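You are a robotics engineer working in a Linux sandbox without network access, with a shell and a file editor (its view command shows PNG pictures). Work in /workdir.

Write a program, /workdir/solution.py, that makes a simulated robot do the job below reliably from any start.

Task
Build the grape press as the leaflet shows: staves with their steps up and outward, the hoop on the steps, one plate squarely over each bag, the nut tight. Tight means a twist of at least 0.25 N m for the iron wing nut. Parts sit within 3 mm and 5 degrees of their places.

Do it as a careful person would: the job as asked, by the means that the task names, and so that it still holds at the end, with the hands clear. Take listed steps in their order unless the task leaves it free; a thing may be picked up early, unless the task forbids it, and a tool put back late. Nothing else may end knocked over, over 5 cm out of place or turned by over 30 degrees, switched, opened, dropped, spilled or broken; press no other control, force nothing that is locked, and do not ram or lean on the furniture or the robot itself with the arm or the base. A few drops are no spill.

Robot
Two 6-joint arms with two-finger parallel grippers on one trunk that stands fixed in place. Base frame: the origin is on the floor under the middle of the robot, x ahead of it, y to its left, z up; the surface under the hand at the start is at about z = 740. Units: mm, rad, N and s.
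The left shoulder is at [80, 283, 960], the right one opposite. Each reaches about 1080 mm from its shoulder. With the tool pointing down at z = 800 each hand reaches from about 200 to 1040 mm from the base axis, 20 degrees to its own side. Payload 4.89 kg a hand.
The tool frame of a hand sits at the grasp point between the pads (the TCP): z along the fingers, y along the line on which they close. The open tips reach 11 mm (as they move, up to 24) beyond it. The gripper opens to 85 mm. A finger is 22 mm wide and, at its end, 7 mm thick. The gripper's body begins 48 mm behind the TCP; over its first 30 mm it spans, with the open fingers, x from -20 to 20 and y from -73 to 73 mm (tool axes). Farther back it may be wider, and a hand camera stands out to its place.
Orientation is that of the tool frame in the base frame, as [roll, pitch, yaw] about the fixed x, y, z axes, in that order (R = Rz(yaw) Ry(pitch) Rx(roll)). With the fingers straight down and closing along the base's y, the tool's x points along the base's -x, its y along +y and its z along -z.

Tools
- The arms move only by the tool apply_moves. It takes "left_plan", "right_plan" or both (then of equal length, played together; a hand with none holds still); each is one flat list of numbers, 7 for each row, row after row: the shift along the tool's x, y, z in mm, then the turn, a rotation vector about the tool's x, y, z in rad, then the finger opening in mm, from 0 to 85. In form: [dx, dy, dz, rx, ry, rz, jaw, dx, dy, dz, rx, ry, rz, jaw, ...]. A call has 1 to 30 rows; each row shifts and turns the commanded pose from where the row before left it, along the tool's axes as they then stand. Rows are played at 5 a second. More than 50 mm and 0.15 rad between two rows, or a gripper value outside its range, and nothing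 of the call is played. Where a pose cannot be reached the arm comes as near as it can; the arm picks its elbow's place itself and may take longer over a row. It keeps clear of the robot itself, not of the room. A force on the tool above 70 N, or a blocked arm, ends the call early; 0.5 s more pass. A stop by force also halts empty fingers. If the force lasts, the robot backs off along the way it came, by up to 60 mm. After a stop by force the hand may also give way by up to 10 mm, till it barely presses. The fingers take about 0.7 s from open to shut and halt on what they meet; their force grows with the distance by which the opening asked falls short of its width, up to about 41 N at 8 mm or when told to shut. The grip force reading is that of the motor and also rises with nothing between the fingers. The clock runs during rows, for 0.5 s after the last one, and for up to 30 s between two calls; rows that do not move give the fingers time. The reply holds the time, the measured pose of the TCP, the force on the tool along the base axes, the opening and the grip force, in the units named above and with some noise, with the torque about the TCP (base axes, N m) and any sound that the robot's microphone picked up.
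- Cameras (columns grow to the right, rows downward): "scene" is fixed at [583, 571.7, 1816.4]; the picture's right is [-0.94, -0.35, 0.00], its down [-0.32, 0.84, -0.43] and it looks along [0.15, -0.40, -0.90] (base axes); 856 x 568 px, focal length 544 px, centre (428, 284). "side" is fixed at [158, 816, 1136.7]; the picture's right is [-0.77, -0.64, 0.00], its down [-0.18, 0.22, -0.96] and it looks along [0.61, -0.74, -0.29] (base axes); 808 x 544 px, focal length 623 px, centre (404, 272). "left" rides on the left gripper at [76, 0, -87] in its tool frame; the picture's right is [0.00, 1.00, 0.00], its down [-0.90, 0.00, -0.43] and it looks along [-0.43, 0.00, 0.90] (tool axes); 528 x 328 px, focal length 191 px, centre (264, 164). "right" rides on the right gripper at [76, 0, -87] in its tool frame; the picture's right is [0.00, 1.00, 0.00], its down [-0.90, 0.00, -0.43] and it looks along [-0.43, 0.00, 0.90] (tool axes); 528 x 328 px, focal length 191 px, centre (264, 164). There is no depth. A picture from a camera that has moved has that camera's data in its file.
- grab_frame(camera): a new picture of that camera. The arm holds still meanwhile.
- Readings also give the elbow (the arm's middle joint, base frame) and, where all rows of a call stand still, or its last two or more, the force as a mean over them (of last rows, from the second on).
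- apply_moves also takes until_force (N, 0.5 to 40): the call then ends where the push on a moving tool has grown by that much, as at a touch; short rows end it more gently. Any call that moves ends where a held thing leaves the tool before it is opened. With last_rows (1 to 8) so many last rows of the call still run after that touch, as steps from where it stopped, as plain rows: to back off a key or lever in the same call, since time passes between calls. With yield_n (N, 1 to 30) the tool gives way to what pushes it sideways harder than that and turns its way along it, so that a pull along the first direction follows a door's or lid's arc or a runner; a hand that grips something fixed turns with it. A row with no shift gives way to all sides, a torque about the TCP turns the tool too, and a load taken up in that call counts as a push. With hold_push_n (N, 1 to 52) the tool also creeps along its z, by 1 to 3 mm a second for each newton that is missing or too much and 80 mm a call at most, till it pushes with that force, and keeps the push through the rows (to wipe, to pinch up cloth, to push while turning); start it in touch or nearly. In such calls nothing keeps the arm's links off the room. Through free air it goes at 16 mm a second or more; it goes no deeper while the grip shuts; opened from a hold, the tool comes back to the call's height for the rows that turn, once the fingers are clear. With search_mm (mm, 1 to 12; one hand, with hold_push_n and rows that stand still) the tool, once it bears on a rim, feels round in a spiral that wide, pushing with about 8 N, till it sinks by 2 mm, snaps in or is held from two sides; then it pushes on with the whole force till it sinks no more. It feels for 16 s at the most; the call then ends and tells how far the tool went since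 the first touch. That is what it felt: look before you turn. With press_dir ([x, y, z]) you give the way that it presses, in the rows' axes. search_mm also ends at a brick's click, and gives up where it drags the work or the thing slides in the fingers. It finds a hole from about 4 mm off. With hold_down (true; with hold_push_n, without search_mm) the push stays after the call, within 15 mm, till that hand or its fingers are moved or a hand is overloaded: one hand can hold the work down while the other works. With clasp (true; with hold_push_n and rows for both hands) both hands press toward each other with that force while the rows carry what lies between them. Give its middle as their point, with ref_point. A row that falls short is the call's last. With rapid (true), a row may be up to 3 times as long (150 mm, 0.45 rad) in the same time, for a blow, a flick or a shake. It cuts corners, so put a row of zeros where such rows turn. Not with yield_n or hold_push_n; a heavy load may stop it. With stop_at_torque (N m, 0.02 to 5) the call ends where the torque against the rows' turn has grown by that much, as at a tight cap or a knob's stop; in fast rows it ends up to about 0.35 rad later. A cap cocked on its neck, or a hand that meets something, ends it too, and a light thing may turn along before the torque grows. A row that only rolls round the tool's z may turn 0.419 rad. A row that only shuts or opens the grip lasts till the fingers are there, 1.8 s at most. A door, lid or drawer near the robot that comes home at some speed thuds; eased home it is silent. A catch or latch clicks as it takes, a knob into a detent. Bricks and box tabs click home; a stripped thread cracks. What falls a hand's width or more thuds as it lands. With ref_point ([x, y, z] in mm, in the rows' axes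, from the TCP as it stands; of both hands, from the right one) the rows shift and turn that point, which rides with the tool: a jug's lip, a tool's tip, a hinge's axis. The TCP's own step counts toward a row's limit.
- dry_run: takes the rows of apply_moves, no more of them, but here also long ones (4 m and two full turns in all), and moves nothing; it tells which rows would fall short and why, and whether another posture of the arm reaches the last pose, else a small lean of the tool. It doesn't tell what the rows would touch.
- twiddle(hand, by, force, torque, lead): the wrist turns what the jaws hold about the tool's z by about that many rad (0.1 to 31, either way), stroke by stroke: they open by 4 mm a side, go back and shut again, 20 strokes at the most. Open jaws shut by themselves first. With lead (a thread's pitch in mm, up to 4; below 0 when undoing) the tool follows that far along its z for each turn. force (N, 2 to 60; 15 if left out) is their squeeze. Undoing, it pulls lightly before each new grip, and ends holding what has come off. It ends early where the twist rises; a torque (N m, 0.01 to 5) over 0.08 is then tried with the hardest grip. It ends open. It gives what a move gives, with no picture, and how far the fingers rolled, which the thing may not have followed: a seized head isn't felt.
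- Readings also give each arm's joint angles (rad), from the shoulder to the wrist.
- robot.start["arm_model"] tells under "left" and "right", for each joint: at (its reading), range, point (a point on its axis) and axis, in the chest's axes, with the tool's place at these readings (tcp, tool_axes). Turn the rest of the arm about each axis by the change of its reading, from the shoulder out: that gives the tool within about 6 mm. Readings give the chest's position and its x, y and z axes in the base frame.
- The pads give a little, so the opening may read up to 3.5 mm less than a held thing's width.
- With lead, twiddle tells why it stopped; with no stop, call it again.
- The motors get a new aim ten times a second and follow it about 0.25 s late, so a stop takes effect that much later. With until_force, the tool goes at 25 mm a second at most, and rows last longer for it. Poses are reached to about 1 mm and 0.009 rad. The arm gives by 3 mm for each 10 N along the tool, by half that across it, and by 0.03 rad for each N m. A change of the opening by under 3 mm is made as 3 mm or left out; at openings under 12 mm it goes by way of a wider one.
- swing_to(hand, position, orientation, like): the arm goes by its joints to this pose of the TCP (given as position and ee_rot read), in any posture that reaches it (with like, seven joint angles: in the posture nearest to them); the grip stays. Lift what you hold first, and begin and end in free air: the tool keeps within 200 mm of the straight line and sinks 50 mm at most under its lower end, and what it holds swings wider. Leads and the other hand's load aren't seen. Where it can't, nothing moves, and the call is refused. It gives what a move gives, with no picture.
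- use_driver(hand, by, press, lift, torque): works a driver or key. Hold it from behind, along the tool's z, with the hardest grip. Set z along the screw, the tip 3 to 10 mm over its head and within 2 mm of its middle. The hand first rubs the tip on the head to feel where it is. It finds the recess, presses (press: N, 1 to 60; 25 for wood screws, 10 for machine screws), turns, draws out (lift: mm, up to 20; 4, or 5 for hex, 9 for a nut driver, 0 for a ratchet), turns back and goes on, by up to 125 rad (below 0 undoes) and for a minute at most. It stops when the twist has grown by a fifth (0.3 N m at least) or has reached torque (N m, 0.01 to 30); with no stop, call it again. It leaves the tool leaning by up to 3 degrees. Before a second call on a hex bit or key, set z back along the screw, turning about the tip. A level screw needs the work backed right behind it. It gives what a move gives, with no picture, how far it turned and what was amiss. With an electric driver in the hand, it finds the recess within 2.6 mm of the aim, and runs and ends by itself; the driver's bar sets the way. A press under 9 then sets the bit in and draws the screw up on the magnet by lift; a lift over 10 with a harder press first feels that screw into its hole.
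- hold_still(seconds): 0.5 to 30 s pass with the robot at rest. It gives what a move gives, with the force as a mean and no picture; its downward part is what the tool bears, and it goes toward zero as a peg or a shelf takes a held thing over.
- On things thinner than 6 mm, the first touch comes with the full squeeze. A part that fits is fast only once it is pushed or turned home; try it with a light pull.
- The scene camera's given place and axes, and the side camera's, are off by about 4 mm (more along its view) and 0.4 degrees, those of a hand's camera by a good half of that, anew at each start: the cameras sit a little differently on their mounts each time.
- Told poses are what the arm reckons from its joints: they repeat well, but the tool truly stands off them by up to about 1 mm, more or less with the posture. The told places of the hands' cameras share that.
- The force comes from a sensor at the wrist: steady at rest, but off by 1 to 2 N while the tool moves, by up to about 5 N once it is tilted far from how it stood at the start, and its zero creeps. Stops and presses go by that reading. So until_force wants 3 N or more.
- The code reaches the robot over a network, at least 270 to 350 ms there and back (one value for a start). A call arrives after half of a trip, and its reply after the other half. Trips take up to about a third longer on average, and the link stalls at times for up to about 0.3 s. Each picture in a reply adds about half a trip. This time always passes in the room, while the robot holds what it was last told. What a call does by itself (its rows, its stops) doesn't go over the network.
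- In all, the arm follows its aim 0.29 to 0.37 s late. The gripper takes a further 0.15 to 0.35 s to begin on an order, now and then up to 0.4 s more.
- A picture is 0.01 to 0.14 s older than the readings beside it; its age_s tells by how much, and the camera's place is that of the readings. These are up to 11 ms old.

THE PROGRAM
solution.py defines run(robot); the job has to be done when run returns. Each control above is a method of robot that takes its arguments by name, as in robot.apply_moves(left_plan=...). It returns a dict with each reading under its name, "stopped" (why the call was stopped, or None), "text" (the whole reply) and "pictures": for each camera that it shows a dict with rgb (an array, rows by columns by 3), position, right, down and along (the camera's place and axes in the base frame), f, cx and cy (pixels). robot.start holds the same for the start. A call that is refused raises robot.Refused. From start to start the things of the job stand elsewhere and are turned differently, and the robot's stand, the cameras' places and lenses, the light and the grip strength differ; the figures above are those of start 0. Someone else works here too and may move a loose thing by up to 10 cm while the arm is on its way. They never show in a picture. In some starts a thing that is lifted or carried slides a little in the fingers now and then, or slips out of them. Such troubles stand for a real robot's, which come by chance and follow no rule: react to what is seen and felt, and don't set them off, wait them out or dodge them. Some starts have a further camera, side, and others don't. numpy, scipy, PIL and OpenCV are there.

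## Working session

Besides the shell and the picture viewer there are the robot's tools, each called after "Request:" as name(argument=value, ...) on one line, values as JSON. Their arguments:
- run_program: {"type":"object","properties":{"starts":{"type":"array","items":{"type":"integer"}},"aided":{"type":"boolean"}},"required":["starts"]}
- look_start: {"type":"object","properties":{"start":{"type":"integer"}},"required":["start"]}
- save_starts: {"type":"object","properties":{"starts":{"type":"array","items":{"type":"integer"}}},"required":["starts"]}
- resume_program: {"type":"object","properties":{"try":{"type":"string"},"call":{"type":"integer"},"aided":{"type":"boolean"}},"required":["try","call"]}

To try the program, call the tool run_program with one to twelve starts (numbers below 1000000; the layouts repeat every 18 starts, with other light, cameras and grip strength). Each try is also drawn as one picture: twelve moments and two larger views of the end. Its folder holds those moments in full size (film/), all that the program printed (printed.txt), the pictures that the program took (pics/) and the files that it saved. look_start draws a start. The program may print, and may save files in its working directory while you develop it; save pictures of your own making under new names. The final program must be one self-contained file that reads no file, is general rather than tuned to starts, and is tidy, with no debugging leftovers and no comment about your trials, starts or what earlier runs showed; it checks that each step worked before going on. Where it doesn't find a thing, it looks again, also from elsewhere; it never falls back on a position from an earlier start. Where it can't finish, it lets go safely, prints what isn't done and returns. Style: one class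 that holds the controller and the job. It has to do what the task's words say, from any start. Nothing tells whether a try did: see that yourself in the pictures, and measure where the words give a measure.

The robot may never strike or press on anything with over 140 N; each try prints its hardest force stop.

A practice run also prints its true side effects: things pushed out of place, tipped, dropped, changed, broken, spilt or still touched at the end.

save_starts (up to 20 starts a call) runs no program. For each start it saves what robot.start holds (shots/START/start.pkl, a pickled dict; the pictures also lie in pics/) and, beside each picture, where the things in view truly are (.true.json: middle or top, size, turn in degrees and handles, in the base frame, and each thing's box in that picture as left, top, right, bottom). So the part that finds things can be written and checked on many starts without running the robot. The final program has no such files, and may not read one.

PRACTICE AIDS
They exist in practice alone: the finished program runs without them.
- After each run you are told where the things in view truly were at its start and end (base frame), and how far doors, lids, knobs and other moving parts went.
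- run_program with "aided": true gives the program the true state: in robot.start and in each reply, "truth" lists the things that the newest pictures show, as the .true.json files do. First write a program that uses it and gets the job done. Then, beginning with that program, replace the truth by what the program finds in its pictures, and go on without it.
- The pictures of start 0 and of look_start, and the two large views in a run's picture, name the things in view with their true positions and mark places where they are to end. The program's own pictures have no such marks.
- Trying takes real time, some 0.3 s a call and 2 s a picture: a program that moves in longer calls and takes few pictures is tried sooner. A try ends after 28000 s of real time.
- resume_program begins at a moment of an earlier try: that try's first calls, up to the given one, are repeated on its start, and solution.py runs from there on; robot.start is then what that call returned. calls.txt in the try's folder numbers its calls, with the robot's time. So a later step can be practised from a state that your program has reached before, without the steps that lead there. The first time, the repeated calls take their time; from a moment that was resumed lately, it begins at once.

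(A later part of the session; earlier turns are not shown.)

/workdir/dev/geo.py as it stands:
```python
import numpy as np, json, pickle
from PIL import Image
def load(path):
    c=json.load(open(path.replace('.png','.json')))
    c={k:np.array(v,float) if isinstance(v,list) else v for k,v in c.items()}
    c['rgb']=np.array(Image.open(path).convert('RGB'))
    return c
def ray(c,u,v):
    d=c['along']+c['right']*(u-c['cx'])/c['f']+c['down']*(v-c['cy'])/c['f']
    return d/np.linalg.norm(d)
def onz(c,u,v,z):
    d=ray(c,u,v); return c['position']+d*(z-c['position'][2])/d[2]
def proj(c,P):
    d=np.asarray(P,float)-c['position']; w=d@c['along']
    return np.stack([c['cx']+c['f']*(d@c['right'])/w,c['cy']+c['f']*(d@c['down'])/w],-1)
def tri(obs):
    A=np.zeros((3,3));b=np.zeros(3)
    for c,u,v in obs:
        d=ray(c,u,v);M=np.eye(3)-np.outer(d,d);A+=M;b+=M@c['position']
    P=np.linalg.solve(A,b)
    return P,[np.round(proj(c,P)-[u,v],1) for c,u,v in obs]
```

View /workdir/pics/m.png

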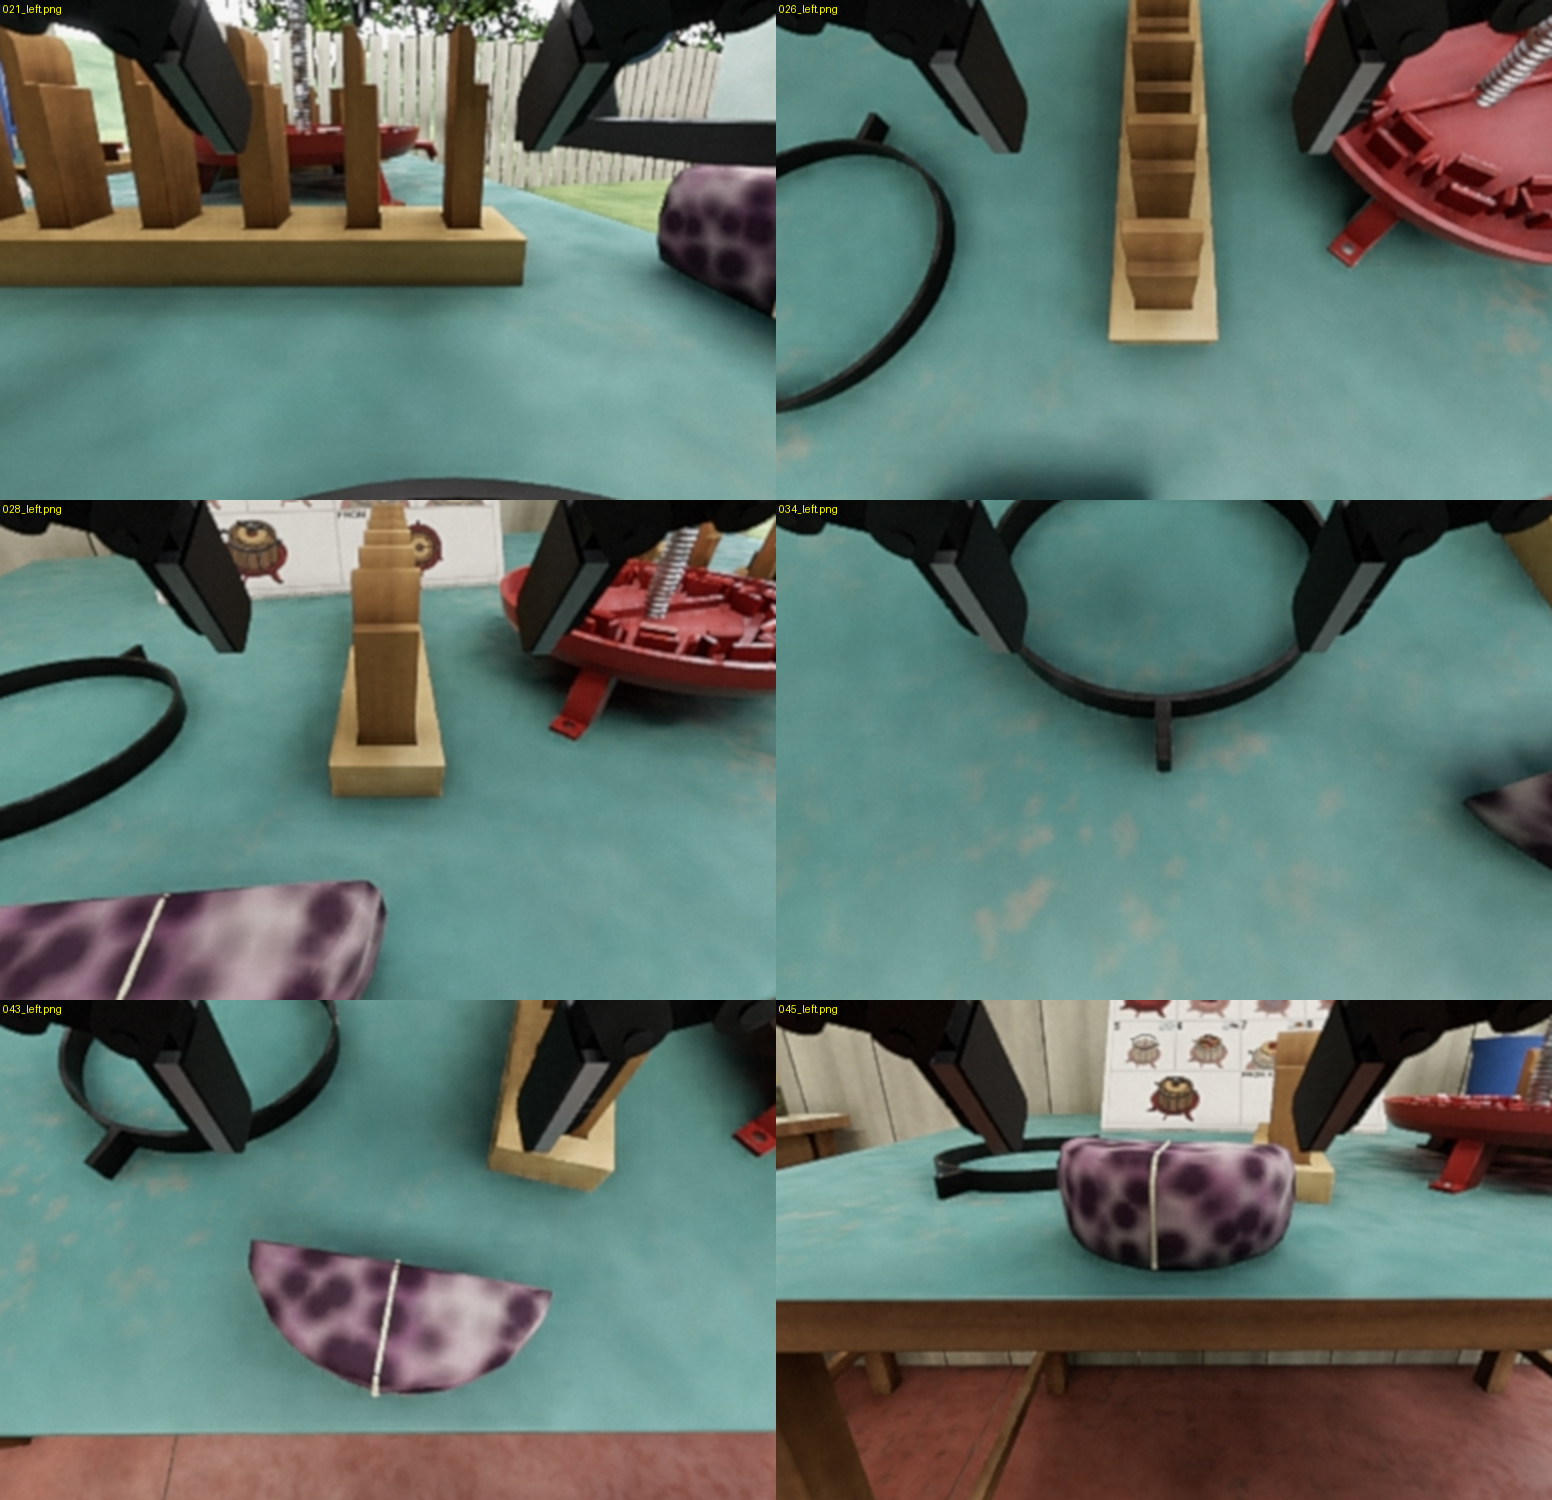

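View /workdir/pics/m2.png

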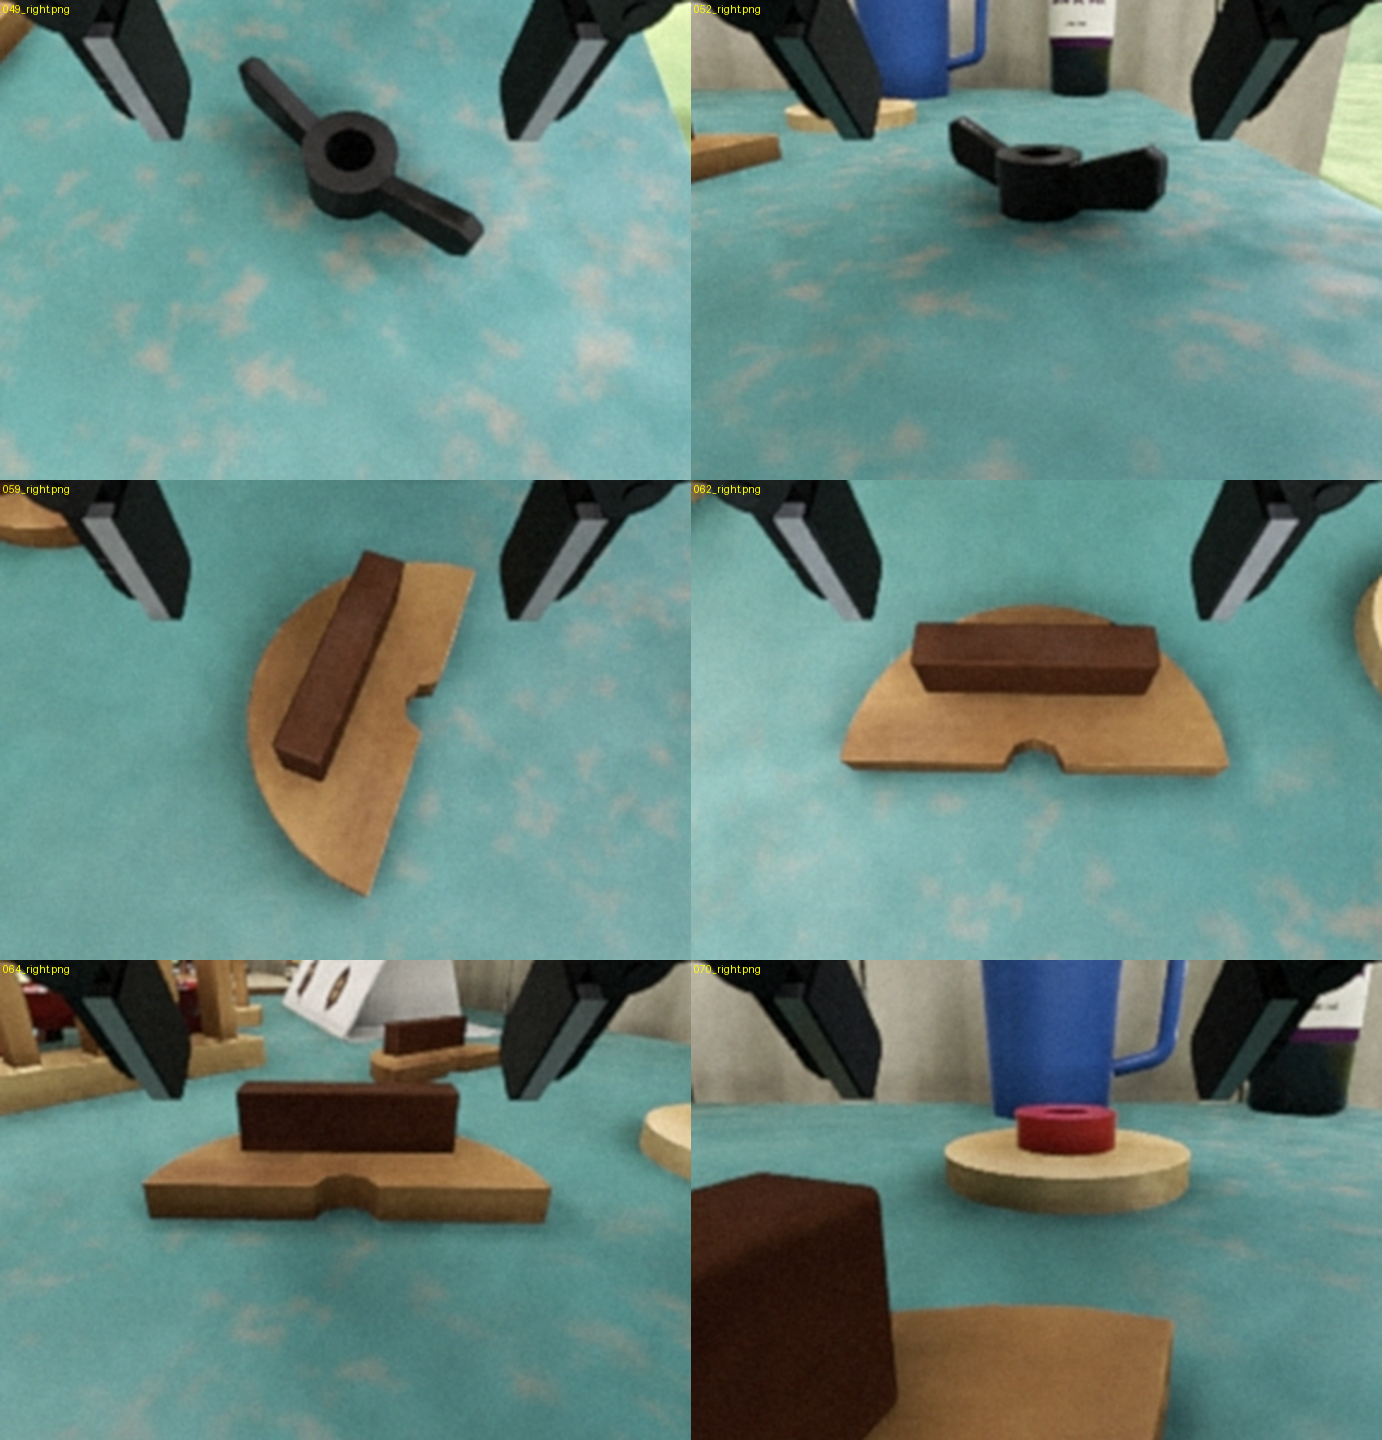

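```bash
cd /workdir/dev; cat > meas.py <<'E'
from geo import *
np.set_printoptions(precision=1,suppress=True)
P='../runs/005_start0/pics/'
def mk(names,crop,s,cols=2):
    w=int((crop[2]-crop[0])*s);h=int((crop[3]-crop[1])*s)
    cams=[load(P+n+'.png') for n in names]
    def f(X,Y):
        j=int(Y//h)*cols+int(X//w)
        return cams[j],crop[2]-(X%w)/s,crop[3]-(Y%h)/s
    return f
def onplane(o,p0,n):
    c,u,v=o;d=ray(c,u,v);return c['position']+d*((np.array(p0)-c['position'])@n)/(d@n)
A=mk(['005_left','007_left','010_left','014_left'],(70,0,458,250),2.2)
B=mk(['021_left','026_left','028_left','034_left','043_left','045_left'],(70,20,458,270),2.0)
C=mk(['049_right','052_right','059_right','062_right','064_right','070_right'],(120,50,408,250),2.4)
if __name__=='__main__':
    print('spindle foot',tri([A(432,22),A(1289,122),A(1268,668)]))
    print('inner wall top L', tri([A(357,113),A(1221,167)]),tri([A(410,124),A(1270,172)]))
    print('outer wall top L', tri([A(334,167),A(1200,203)]),tri([A(396,183),A(1254,210)]))
    print('inner wall bottom', tri([A(409,153),A(1268,200)]))
    print('rim front', tri([A(433,260),A(1289,264),A(432,686)]))
    print('spout tip', tri([A(434,368),A(1291,402),A(434,783)]))
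    print('foot screw', tri([A(203,186),A(1073,254),A(248,763)]),tri([A(660,184),A(1500,253),A(615,763),]))
    a=np.radians(165);ex=np.array([np.cos(a),np.sin(a),0]);ey=np.array([-ex[1],ex[0],0]);c0=np.array([689,220,740.])
    for nm,q in dict(topback=(451,27),topfront=(469,28),cham=(476,45),stepin=(476,84),stepout=(488,86),footb=(447,229),footf=(482,229)).items():
        p=onplane(B(*q),c0-ey*14.5,ey)-c0; print(nm,p@ex,p[2])
    for q in [(526,240),(524,285)]:
        print('rack',tri([B(*q),B(330,766) if 0 else B(330,766+500-500)])[0] if 0 else '')
    print('rack corner top',tri([B(526,240),B(1110,340),B(330,766)]), 'bottom',tri([B(524,285),B(334,796)]))
    print('rack corner top2',tri([B(1217,340),B(445,766)]))
    print('lug',[onz(*B(*q),757) for q in [(1157,762),(1171,762),(1157,700),(1164,692),(1164,700)]])
    print('bag',[onz(*B(*q),788) for q in [(251,1242),(551,1292),(398,1261),(375,1395)]])
    print('nut hub',tri([C(350,150),C(1039,153)]),'wing',tri([C(470,238),C(1158,149)]),tri([C(252,64),C(961,120)]))
    print('hub',[onz(*C(*q),758) for q in [(303,150),(398,150),(326,150),(376,150)]])
    print('plate corner',tri([C(370,893),C(842,761),C(145,1185)]),tri([C(475,570),C(1228,766),C(551,1189)]))
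    print('bar corner',tri([C(321,766),C(912,661),C(238,1090)]),tri([C(404,563),C(1160,665),C(460,1093)]),tri([C(274,744),C(917,624)]),tri([C(366,551),C(1157,627)]))
    print('notch',[onz(*C(*q),752) for q in [(1004,762),(1064,763),(1034,740),(1034,605)]])
    print('block',[onz(*C(*q),752) for q in [(945,1155),(1191,1158)]],[onz(*C(*q),767) for q in [(1016,1112),(1116,1112)]])
E
python3 meas.py
```

```text
spindle foot (array([750.7,   0.4, 782.1]), [array([-0.8,  0.6]), array([ 1.1, -0.8]), array([0.1, 0.5])])
inner wall top L (array([690.5,  27.3, 797.8]), [array([0.2, 0. ]), array([-0.2, -0. ])]) (array([684.7,   8.4, 799.8]), [array([-0.8, -0. ]), array([0.7, 0. ])])
outer wall top L (array([670.2,  33.2, 796.6]), [array([-0.2, -0. ]), array([0.1, 0. ])]) (array([662.9,  12.9, 799.7]), [array([ 0.1, -0. ]), array([-0.1, -0. ])])
inner wall bottom (array([679.2,   9.1, 790.2]), [array([-0.6, -0. ]), array([0.5, 0. ])])
rim front (array([639.3,   1.5, 798.4]), [array([-0.1,  0.5]), array([ 0.4, -0.7]), array([-0.2,  0.3])])
spout tip (array([611.7,   0.9, 769.2]), [array([-0.1, -0. ]), array([0.3, 0.1]), array([-0.2, -0. ])])
foot screw (array([689.9, 103.4, 744.6]), [array([-1.5,  1.1]), array([ 0.3, -1.6]), array([1. , 0.9])]) (array([ 690.8, -101.6,  744.8]), [array([1.3, 0.8]), array([-0. , -1.2]), array([-1.1,  0.7])])
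topback -11.589304334211908 105.06581035356112
topfront -4.559765564616123 104.70657740857848
cham -1.4791299688914579 98.55579882395546
stepin -0.6416608556701471 83.95632916974057
stepout 4.246849361615606 83.18827053724362
footb -9.987052567648684 22.86592054352957
footf 5.520725542029552 22.870466852908635
rack 
rack 
rack corner top (array([674.9, 252.4, 761.7]), [array([-1.8, -0.6]), array([-0.3,  1.1]), array([-0.4,  0.3])]) bottom (array([674.7, 252.1, 741.5]), [array([-0.6, -0.5]), array([-0.4,  0.5])])
rack corner top2 (array([659.6, 199.8, 762.4]), [array([-0.1, -0. ]), array([ 0.1, -0. ])])
lug [array([669.4, 458.8, 757. ]), array([667.6, 454.2, 757. ]), array([692.5, 450.1, 757. ]), array([694.8, 446.3, 757. ]), array([691.5, 447.6, 757. ])]
bag [array([614. , 356.3, 788. ]), array([595.6, 251.4, 788. ]), array([606.7, 303.3, 788. ]), array([564.1, 310.9, 788. ])]
nut hub (array([ 848.9, -517.3,  760.4]), [array([ 0.4, -0. ]), array([-0.3,  0. ])]) wing (array([ 814.7, -550.4,  769.5]), [array([-0.4, -0.1]), array([ 0.4, -0.1])]) (array([ 878.3, -484.6,  767.6]), [array([-0.,  0.]), array([0., 0.])])
hub [array([ 850.4, -502.1,  758. ]), array([ 850.4, -533.4,  758. ]), array([ 850.4, -509.6,  758. ]), array([ 850.4, -526.1,  758. ])]
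plate corner (array([ 806. , -331.7,  751.7]), [array([-0.2, -0.2]), array([-0.2,  0.2]), array([ 0.1, -0. ])]) (array([ 926.7, -377.5,  751.6]), [array([-0.1, -0.6]), array([0.3, 0.5]), array([-0.9,  0.3])])
bar corner (array([ 839.1, -317.2,  775.5]), [array([0. , 1.3]), array([ 0.4, -0.2]), array([ 0.7, -0.4])]) (array([ 911.3, -344.8,  775.1]), [array([-0.2,  0.3]), array([0.6, 0.1]), array([-0.4, -0.1])]) (array([ 844.4, -303.8,  775.2]), [array([-0.3, -0.5]), array([-0.3,  0.4])]) (array([ 917.8, -331.5,  773.6]), [array([0. , 0.1]), array([ 0. , -0.1])])
notch [array([ 856.8, -351. ,  752. ]), array([ 875.6, -358.2,  752. ]), array([ 868.9, -347.2,  752. ]), array([ 888. , -294.8,  752. ])]
block [array([1031.5, -327. ,  752. ]), array([1027.4, -411.5,  752. ])] [array([1032. , -351.9,  767. ]), array([1032.2, -386.2,  767. ])]
```

```bash
cd /workdir/runs/005_start0/pics; python3 - <<'E'
import cv2, numpy as np
o=[]
for n,b in [('005',(200,150,330,215)),('007',(200,135,330,200)),('014',(210,125,340,190))]:
    im=cv2.imread(n+'_left.png')[b[1]:b[3],b[0]:b[2]][::-1,::-1]
    g=im[...,2].astype(float)*0.6+im[...,1]*0.8
    g=np.clip((g-20)*1.7,0,255).astype(np.uint8)
    o.append(cv2.resize(g,None,fx=8,fy=8,interpolation=cv2.INTER_CUBIC))
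cv2.imwrite('/workdir/pics/m.png',np.vstack(o))
E
```

```text
(no output)
```

View /workdir/pics/m.png

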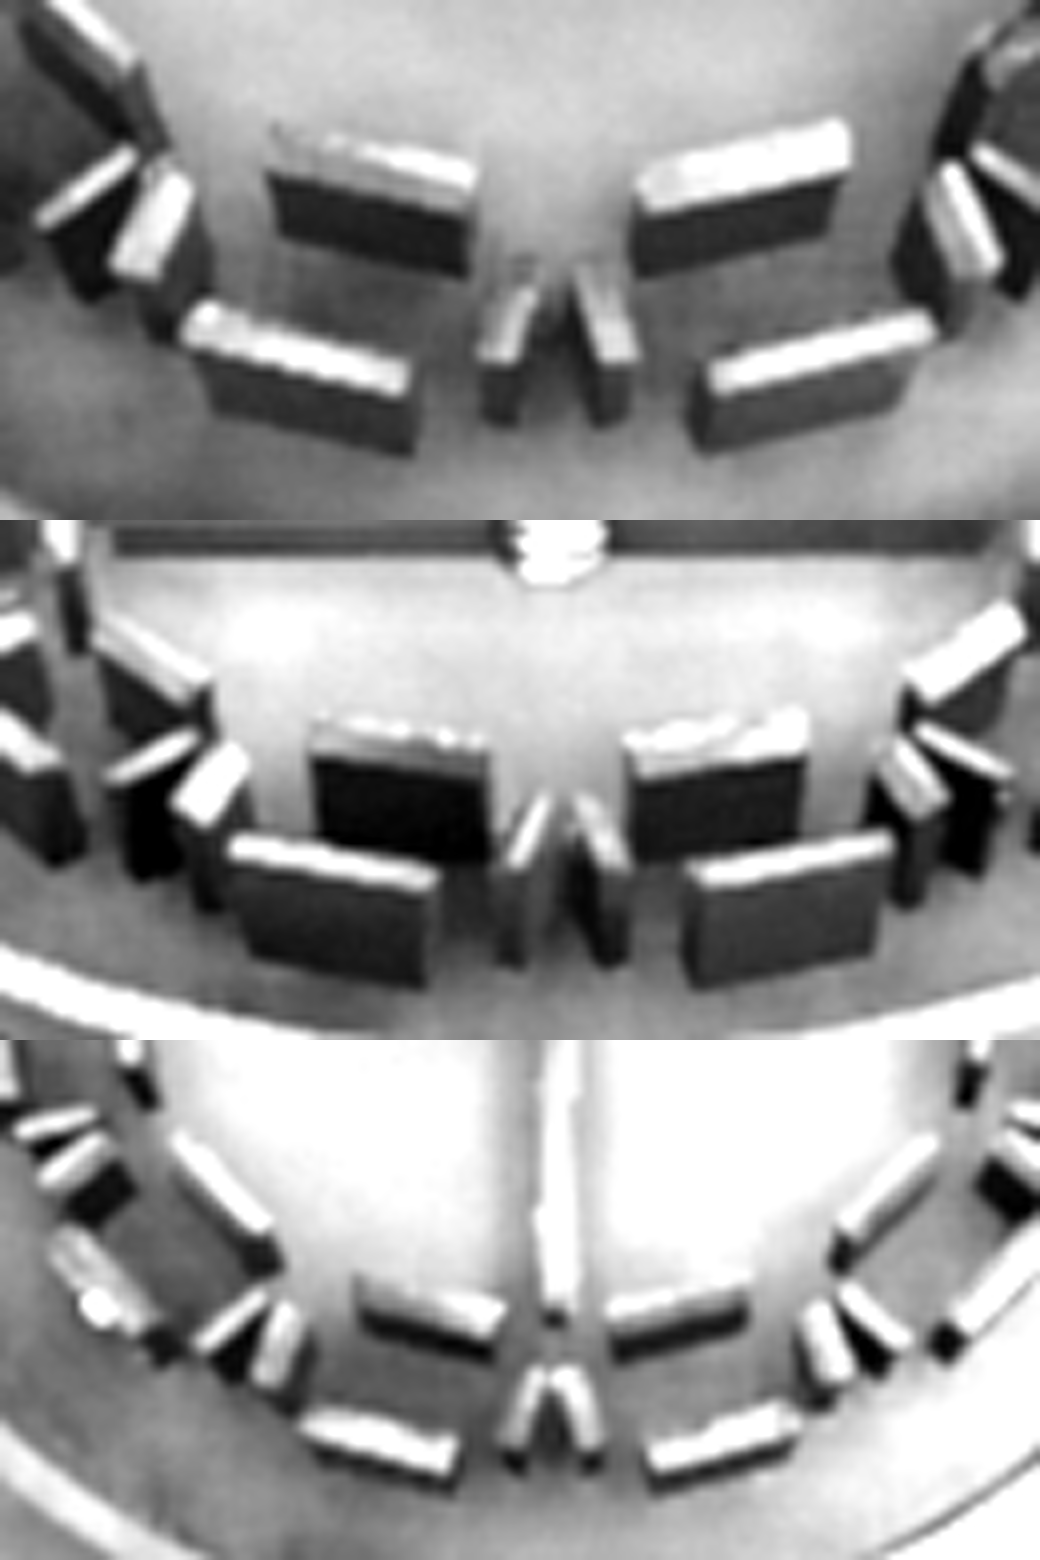

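```bash
cd /workdir/dev; cat > eng.py <<'E'
import numpy as np, cv2
from types import SimpleNamespace as NS
from scipy.spatial import ConvexHull
from scipy.spatial.transform import Rotation as Rot
from scipy.optimize import least_squares
from geo import load
np.set_printoptions(precision=2,suppress=True,linewidth=170)
def frame(p=(0,0,0),rv=(0,0,0)):
    T=np.eye(4);T[:3,:3]=Rot.from_rotvec(rv).as_matrix();T[:3,3]=p;return T
def ap(T,P): return P@T[:3,:3].T+T[:3,3]
def box(x0,x1,y0,y1,z0,z1): return np.array([[x,y,z] for x in(x0,x1) for y in(y0,y1) for z in(z0,z1)],float)
def prism(xy,z0,z1): return np.array([[x,y,z] for x,y in xy for z in(z0,z1)],float)
def slab(xz,y0,y1): return np.array([[x,y,z] for x,z in xz for y in(y0,y1)],float)
def lathe(rz,a): return np.array([[r*np.cos(t),r*np.sin(t),z] for r,z in rz for t in a],float)
def circ(n): return np.arange(n)*2*np.pi/n
def ring(rz,n): return [lathe(rz,[t,t+2*np.pi/n]) for t in circ(n)]
def rz(P,a): return ap(frame(rv=(0,0,a)),P)
def depth(sh,P):
    return np.maximum.reduceat(P@sh.planes[:,:3].T+sh.planes[:,3],sh.starts,axis=1)
def shape(parts,step=2.5):
    planes=[];starts=[];E=[];off=0
    for k,v in enumerate(parts):
        h=ConvexHull(v);eq=h.equations
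        starts.append(sum(map(len,planes)));planes.append(eq[np.unique(eq.round(4),axis=0,return_index=True)[1]])
        for f,nb in enumerate(h.neighbors):
            for c,g in enumerate(nb):
                if g>f and eq[f,:3]@eq[g,:3]<0.9995:
                    i,j=np.delete(h.simplices[f],c);n=max(1,int(np.linalg.norm(v[i]-v[j])/step))
                    E+=[[i+off,j+off,(t+.5)/n,*eq[f,:3],*eq[g,:3],k] for t in range(n)]
        off+=len(v)
    E=np.array(E);V=np.vstack(parts);i=E[:,0].astype(int);j=E[:,1].astype(int);t=E[:,2:3]
    sh=NS(planes=np.vstack(planes),starts=np.array(starts))
    P=V[i]*(1-t)+V[j]*t;n1=E[:,3:6];n2=E[:,6:9];c=(n1*n2).sum(1,keepdims=True)
    s=np.sqrt(1-c*c+1e-9);in1=(c*n1-n2)/s;in2=(c*n2-n1)/s
    ins=lambda Q:depth(sh,Q).min(1)<0
    a=ins(P+.05*n1+.1*in1);b=ins(P+.05*n2+.1*in2);o=ins(P+.1*(n1+n2))
    keep=~((a|b)&~o)&~(a&b)
    T=V[j]-V[i];T/=np.linalg.norm(T,axis=1,keepdims=True)
    out=np.where(o[:,None],np.where(a[:,None],n2-n1,n1-n2),n1+n2)
    for k,v in dict(i=i,j=j,t=t,P=P,T=T,n1=n1,n2=n2,nook=o,out=out,crease=c[:,0]<0.85,part=E[:,9].astype(int)).items(): setattr(sh,k,v[keep])
    return sh
def blocked(sh,P,eye):
    a=P@sh.planes[:,:3].T+sh.planes[:,3];b=sh.planes[:,:3]@eye+sh.planes[:,3]
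    t=a/np.where(np.abs(a-b)<1e-9,1e-9,a-b)
    t0=np.maximum.reduceat(np.where(a>0,np.where(b>0,2,t),0),sh.starts,axis=1)
    t1=np.minimum.reduceat(np.where((a<=0)&(b>0),t,1),sh.starts,axis=1)
    return (t0<t1).any(1)
def view(c):
    T=np.eye(4);T[:3,:3]=Rot.from_matrix(np.c_[c['right'],c['down'],c['along']]).as_matrix();T[:3,3]=c['position']
    return NS(T=T,f=c['f'],c=np.array([c['cx'],c['cy']])-.5,rgb=c['rgb'],img=cv2.GaussianBlur(c['rgb'].astype(np.float32),(0,0),.5),mask=None)
def proj(v,T,P):
    Q=(P-T[:3,3])@T[:3,:3];return v.c+v.f*Q[...,:2]/np.maximum(Q[...,2:],1)
def samp(img,uv): return cv2.remap(img,uv[...,0].astype(np.float32),uv[...,1].astype(np.float32),cv2.INTER_LINEAR,borderMode=cv2.BORDER_REPLICATE)
def visible(v,Tc,sh,T,others=()):
    eye=ap(np.linalg.inv(T),Tc[:3,3]);d=eye-sh.P;d/=np.linalg.norm(d,axis=1,keepdims=True)
    f1=(sh.n1*d).sum(1);f2=(sh.n2*d).sum(1)
    sil=(f1*f2<0)&~sh.nook
    ok=sil|(sh.crease&(np.minimum(f1,f2)>0.05))|(sh.nook&(np.maximum(f1,f2)>0.1))
    W=ap(T,sh.P);uv=proj(v,Tc,W);H,Wd=v.rgb.shape[:2]
    ok&=(uv[:,0]>3)&(uv[:,0]<Wd-4)&(uv[:,1]>3)&(uv[:,1]<H-4)
    k=np.flatnonzero(ok)
    if v.mask is not None: k=k[v.mask[uv[k,1].round().astype(int),uv[k,0].round().astype(int)]==0]
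    if len(k): k=k[~blocked(sh,sh.P[k]+.15*sh.out[k],eye)]
    for s2,T2 in others:
        if len(k):
            I=np.linalg.inv(T2);k=k[~blocked(s2,ap(I,W[k]),ap(I,Tc[:3,3]))]
    t=proj(v,Tc,ap(T,sh.P[k]+sh.T[k]))-uv[k];L=np.linalg.norm(t,axis=1,keepdims=True);t/=L+1e-9
    n=np.c_[-t[:,1],t[:,0]]
    n*=np.sign(((proj(v,Tc,ap(T,sh.P[k]+sh.out[k]))-uv[k])*n).sum(1,keepdims=True)+1e-9)
    return k,uv[k],n,sil[k]
def match(v,uv,n,reach):
    s=np.arange(-reach-1,reach+1.01,.5);t=np.c_[-n[:,1],n[:,0]]
    G=uv[:,None]+s[None,:,None]*n[:,None]
    pr=sum(samp(v.img,G+a*t[:,None]) for a in(-.8,0,.8))/3
    g=np.linalg.norm(pr[:,2:]-pr[:,:-2],axis=2);s=s[1:-1]
    peak=(g[:,1:-1]>=g[:,:-2])&(g[:,1:-1]>g[:,2:])
    sc=g[:,1:-1]*peak*np.exp(-.5*(s[1:-1]/reach)**2*2)
    b=sc.argmax(1)+1;r=np.arange(len(b));a0,a1,a2=g[r,b-1],g[r,b],g[r,b+1]
    off=s[b]+.5*np.clip(.5*(a0-a2)/np.minimum(a0-2*a1+a2,-1e-6),-1,1)
    w=np.clip((a1-3)/15,0,1)*(sc.max(1)>0)
    return uv+off[:,None]*n,w
def draw(v,uvs,scale=4,crop=None,rot=True):
    im=cv2.resize(v.rgb,None,fx=scale,fy=scale,interpolation=cv2.INTER_CUBIC)
    for uv,col in uvs:
        for q in uv: cv2.circle(im,tuple(int(round(x*16)) for x in (q+.5)*scale-.5),16,col,-1,cv2.LINE_AA,4)
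    if crop is None:
        a=np.vstack([u for u,_ in uvs]);crop=[*np.maximum(a.min(0)-8,0),*(a.max(0)+8)]
    im=im[int(crop[1]*scale):int(crop[3]*scale),int(crop[0]*scale):int(crop[2]*scale)]
    return im[::-1,::-1] if rot else im
def sheet(ims,path='/workdir/pics/m.png',W=1500):
    x=y=h=0;pos=[]
    for i in ims:
        if x+i.shape[1]>W and x: x=0;y+=h+4;h=0
        pos.append((x,y));x+=i.shape[1]+4;h=max(h,i.shape[0])
    o=np.zeros((y+h,max(p[0]+i.shape[1] for p,i in zip(pos,ims)),3),np.uint8)
    for (x,y),i in zip(pos,ims): o[y:y+i.shape[0],x:x+i.shape[1]]=i
    cv2.imwrite(path,o[...,::-1])
E
cat > fit0.py <<'E'
from eng import *
import glob,sys,pickle
P='../runs/005_start0/pics/'
def hmask(h):
    ims=[load(f)['rgb'].astype(float) for f in sorted(glob.glob(P+f'*{h}.png'))]
    m=(np.percentile(np.array(ims).max(3),80,axis=0)<62).astype(np.uint8)
    for sg in(-1,1): cv2.fillPoly(m,[np.array([[264+sg*68,192],[264+sg*82,192],[264+sg*125,245],[264+sg*68,245]])],1)
    return cv2.dilate(m,np.ones((7,7),np.uint8))
M={h:hmask(h) for h in('left','right')}
def V(n,p=P):
    v=view(load(p+n+'.png'));v.h=n.split('_')[1];v.mask=M[v.h];v.name=n;return v
def press(q):
    parts=[lathe([(q['Ri'],q['zf']),(q['Ri'],q['zf']-3)],circ(72))]
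    parts+=ring([(q['Ri'],q['zf']-3),(q['Ri'],q['zr']),(q['Ro'],q['zr']),(q['Ro'],q['zo'])],72)
    for a in circ(12)+np.pi/12:
        def wall(g,L): return slab([(g,q['zf']),(g,q['zw']-q['ch']),(g+q['cw'],q['zw']),(g+q['tw'],q['zw']),(g+q['tw'],q['zf'])],-L,L)
        for k in range(4):
            w=rz(wall(q['gr'],q['Lr']) if k%2==0 else wall(q['gt'],q['Lt']),k*np.pi/2)+[q['rs'],0,0]
            parts.append(rz(w,a))
    parts.append(box(-q['rw'],q['rw'],-q['rl'],q['rl'],q['zf'],q['zrib']))
    parts.append(lathe([(q['sr'],q['zf']),(q['sr'],q['st'])],circ(24)))
    return parts
def rack(q):
    parts=[box(-q['L'],q['L'],-q['W'],q['W'],0,q['H'])]
    for i in range(6):
        o=np.array([(i-2.5)*q['pitch'],0,0])
        parts.append(box(-q['t'],q['t'],-q['w'],q['w'],q['H'],q['zs'])+o)
        parts.append(slab([(-q['t'],q['zs']),(-q['t'],q['top']),(q['xt'],q['top']),(q['xg'],q['zc']),(q['xg'],q['zs'])],-q['w'],q['w'])+o)
    return parts
def hoop(q):
    return ring([(q['ri'],0),(q['ri'],q['h']),(q['ro'],q['h']),(q['ro'],0)],72)+[rz(box(q['ro']-.1,q['L'],-q['w'],q['w'],q['l0'],q['l1']),a) for a in(0,np.pi)]
def plate(q):
    a0=np.arcsin(q['e']/q['R']);a=np.linspace(a0,np.pi-a0,40)
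    return [prism(np.c_[np.cos(a),np.sin(a)]*q['R'],0,q['h']),box(-q['L'],q['L'],q['b0'],q['b1'],q['h'],q['H'])]
def block(q): return [lathe([(q['R'],0),(q['R'],q['h'])],circ(60))]+ring([(q['ri'],q['h']),(q['ri'],q['H']),(q['r'],q['H']),(q['r'],q['h'])],30)
def nut(q):
    w=slab([(q['r']-1,q['a0']),(q['r']-1,q['a1']),(q['L1'],q['b1']),(q['L'],q['c1']),(q['L'],q['c0']),(q['L1'],q['b0'])],-q['w'],q['w'])
    return ring([(q['ri'],0),(q['ri'],q['h']),(q['r'],q['h']),(q['r'],0)],30)+[w,rz(w,np.pi)]
def bag(q):
    def lv(d,z):
        a0=np.arcsin((q['e']+d)/(q['R']-d));a=np.linspace(a0,np.pi-a0,24);return np.c_[np.cos(a)*(q['R']-d),np.sin(a)*(q['R']-d),np.full(24,z)]
    return [np.vstack([lv(q['d0'],0),lv(0,q['z0']),lv(0,q['z1']),lv(q['d1'],q['H'])])]
O={
'press':dict(fn=press,q=dict(Ri=108,Ro=112,zf=46,zr=58,zo=48,zw=59,ch=3,cw=2,tw=3.2,gr=8,gt=15.3,Lr=10,Lt=5,rs=76,rw=1.5,rl=62,zrib=54,sr=8,st=185),pose=[750.3,.5,0],views=['005_left','007_left','010_left','014_left','016_left']),
'rack':dict(fn=rack,q=dict(L=138,W=27,H=22,pitch=46,t=7,w=14.5,zs=84,top=106,xt=-1,xg=2,zc=99),pose=[800,189.5,np.radians(164.6)],views=['021_left','026_left','028_left','014_left','016_left']),
'hoop':dict(fn=hoop,q=dict(ri=79,ro=82.5,h=17,L=106,w=2.5,l0=0.1,l1=16.9),pose=[768,419,np.radians(-21)],views=['032_left','034_left','037_left','039_left','043_left','026_left']),
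'bag':dict(fn=bag,q=dict(R=62,e=18,d0=3,z0=8,z1=42,d1=3,H=50),pose=[587+40*np.sin(np.radians(79)),307-40*np.cos(np.radians(79)),np.radians(79)],views=['043_left','045_left','034_left','028_left']),
'plate':dict(fn=plate,q=dict(R=66.5,e=1,h=12,L=39,b0=26.4,b1=41,H=37),pose=[866,-356,np.radians(-21)],views=['059_right','062_right','064_right']),
'block':dict(fn=block,q=dict(R=44,h=12,r=17,ri=9,H=27),pose=[1036,-369,0],views=['068_right','070_right','052_right','062_right']),
'nut':dict(fn=nut,q=dict(ri=8,r=15.5,h=20,a0=4,a1=17,L1=44,L=50,b1=30,b0=10,c1=24,c0=14,w=4),pose=[849,-517.5,np.radians(46)],views=['049_right','052_right','055_right']),
}
cam={'left':np.zeros(6),'right':np.zeros(6)}
for o in O.values(): o['vs']=[V(n) for n in o['views']];o['pose']=np.array(o['pose'],float);o['q0']=dict(o['q'])
TP=lambda p:frame((p[0],p[1],740),(0,0,p[2]))
def camT(v,c): return v.T@frame(c[:3],c[3:]/1000)
def step(names,reach,free):
    ms=[]
    for n in names:
        o=O[n];sh=shape(o['fn'](o['q']))
        for v in o['vs']:
            k,uv,nn,sil=visible(v,camT(v,cam[v.h]),sh,TP(o['pose']))
            if n=='press': s=sh.part[k]<sh.part.max();k,uv,nn=k[s],uv[s],nn[s]
            if not len(k): continue
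            t,w=match(v,uv,nn,reach);ms.append((n,v,sh.i[k],sh.j[k],sh.t[k],t,nn,w))
    h=O[names[0]]['vs'][0].h
    x0=np.r_[cam[h],np.concatenate([np.r_[O[n]['pose'],list(O[n]['q'].values()) if free else []] for n in names])]
    def un(x):
        i=6;r={}
        for n in names:
            m=len(O[n]['q'])*free;r[n]=(x[i:i+3],dict(zip(O[n]['q'],x[i+3:i+3+m])) if free else O[n]['q']);i+=3+m
        return r
    def res(x):
        r=un(x);Vs={n:ap(TP(r[n][0]),np.vstack(O[n]['fn'](r[n][1]))) for n in names}
        out=[((proj(v,camT(v,x[:6]),Vs[n][i]*(1-t)+Vs[n][j]*t)-tg)*nn).sum(1)*w for n,v,i,j,t,tg,nn,w in ms]
        return np.concatenate(out+[x[:6]/[2,2,2,4,4,4]*.3]+[(np.array(list(r[n][1].values()))-list(O[n]['q0'].values()))*.1 for n in names])
    s=least_squares(res,x0,loss='cauchy',f_scale=max(.3,reach/5),max_nfev=6,x_scale='jac')
    cam[h]=s.x[:6]
    for n,(p,q) in un(s.x).items(): O[n]['pose']=p;O[n]['q']=q
    print(reach,free,len(s.fun),'med',np.median(np.abs(s.fun)).round(3),cam[h])
if __name__=='__main__':
    for names in(['press','rack','hoop','bag'],['plate','block','nut']):
        for r,f in[(4,0),(3,0),(2.5,0),(2.5,1),(2,1),(2,1),(1.5,1),(1.5,1)]: step(names,r,f)
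    for n,o in O.items(): print(n,o['pose'][:2],np.degrees(o['pose'][2]).round(2),{k:round(float(v),1) for k,v in o['q'].items()})
    pickle.dump((cam,{n:(o['pose'],o['q']) for n,o in O.items()}),open('fit0.pkl','wb'))
    ims=[]
    for n,ii,sc in[('press',[0,1],3),('rack',[0],3),('rack',[1],3),('bag',[0,1],3),('plate',[0],3),('nut',[0,1],4),('block',[0],4)]:
        o=O[n];sh=shape(o['fn'](o['q']))
        for i in ii:
            v=o['vs'][i];k,uv,nn,sil=visible(v,camT(v,cam[v.h]),sh,TP(o['pose']));ims.append(draw(v,[(uv,(0,255,0))],sc)[-420:])
    sheet(ims,W=1750)
E
time python3 fit0.py
```

```text
4 0 15859 med 0.69 [-1.4   0.13  0.37  1.05  1.76  3.2 ]
3 0 15834 med 0.585 [-1.63  0.21  0.38  1.74  2.16  4.03]
2.5 0 15837 med 0.527 [-1.72  0.21  0.37  1.96  2.38  4.25]
2.5 1 15832 med 0.369 [-1.73  0.1   0.6   1.77  2.16  3.21]
2 1 15381 med 0.299 [-1.77 -0.36  0.9   0.42  2.44  3.05]
2 1 15384 med 0.3 [-1.75 -0.4   0.93  0.29  2.33  3.12]
1.5 1 15368 med 0.267 [-1.74 -0.36  0.93  0.32  2.32  3.08]
1.5 1 15365 med 0.264 [-1.75 -0.36  0.92  0.32  2.33  3.03]
4 0 1942 med 0.553 [-1.48  0.59 -2.63  2.82  5.29 -0.15]
3 0 1941 med 0.466 [-1.44  0.62 -2.79  2.44  5.5  -0.68]
2.5 0 1939 med 0.446 [-1.44  0.62 -2.8   2.42  5.51 -0.7 ]
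2.5 1 1939 med 0.255 [-1.43  0.68 -3.08  2.02  5.6  -0.67]
2 1 1926 med 0.208 [-1.08  1.14 -3.56  2.31  4.46 -0.44]
2 1 1937 med 0.2 [-1.03  1.18 -3.63  2.61  4.2  -0.63]
1.5 1 1944 med 0.173 [-0.32  1.58 -3.6   4.6   0.27 -0.09]
1.5 1 1950 med 0.167 [-0.04  1.81 -3.66  6.02 -1.38  0.33]
press [750.13  -0.57] 0.05 {'Ri': 107.7, 'Ro': 112.0, 'zf': 44.8, 'zr': 58.2, 'zo': 45.9, 'zw': 59.1, 'ch': 2.6, 'cw': 4.1, 'tw': 4.0, 'gr': 7.9, 'gt': 14.8, 'Lr': 9.8, 'Lt': 4.8, 'rs': 76.4, 'rw': 1.9, 'rl': 62.7, 'zrib': 51.6, 'sr': 8.0, 'st': 185.0}
rack [799.59 189.08] 164.74 {'L': 137.7, 'W': 27.9, 'H': 21.6, 'pitch': 45.9, 't': 6.8, 'w': 14.0, 'zs': 83.1, 'top': 105.6, 'xt': -1.0, 'xg': 0.6, 'zc': 114.4}
hoop [768.08 418.11] -20.46 {'ri': 79.4, 'ro': 82.4, 'h': 15.9, 'L': 105.8, 'w': 2.7, 'l0': 0.4, 'l1': 15.4}
bag [624.91 298.46] 79.62 {'R': 60.4, 'e': 17.3, 'd0': 12.6, 'z0': 10.8, 'z1': 40.9, 'd1': 3.2, 'H': 49.5}
plate [ 865.82 -355.84] -21.18 {'R': 66.1, 'e': 0.6, 'h': 13.1, 'L': 39.5, 'b0': 26.4, 'b1': 42.1, 'H': 36.2}
block [1038.22 -370.01] -8.22 {'R': 43.9, 'h': 14.9, 'r': 17.9, 'ri': 7.7, 'H': 27.7}
nut [ 849.84 -517.83] 48.5 {'ri': 8.3, 'r': 16.1, 'h': 21.5, 'a0': 3.6, 'a1': 19.0, 'L1': 45.1, 'L': 48.9, 'b1': 29.5, 'b0': 10.5, 'c1': 15.1, 'c0': 27.2, 'w': 3.4}
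real	0m21.109s
user	0m32.771s
sys	0m0.940s
```

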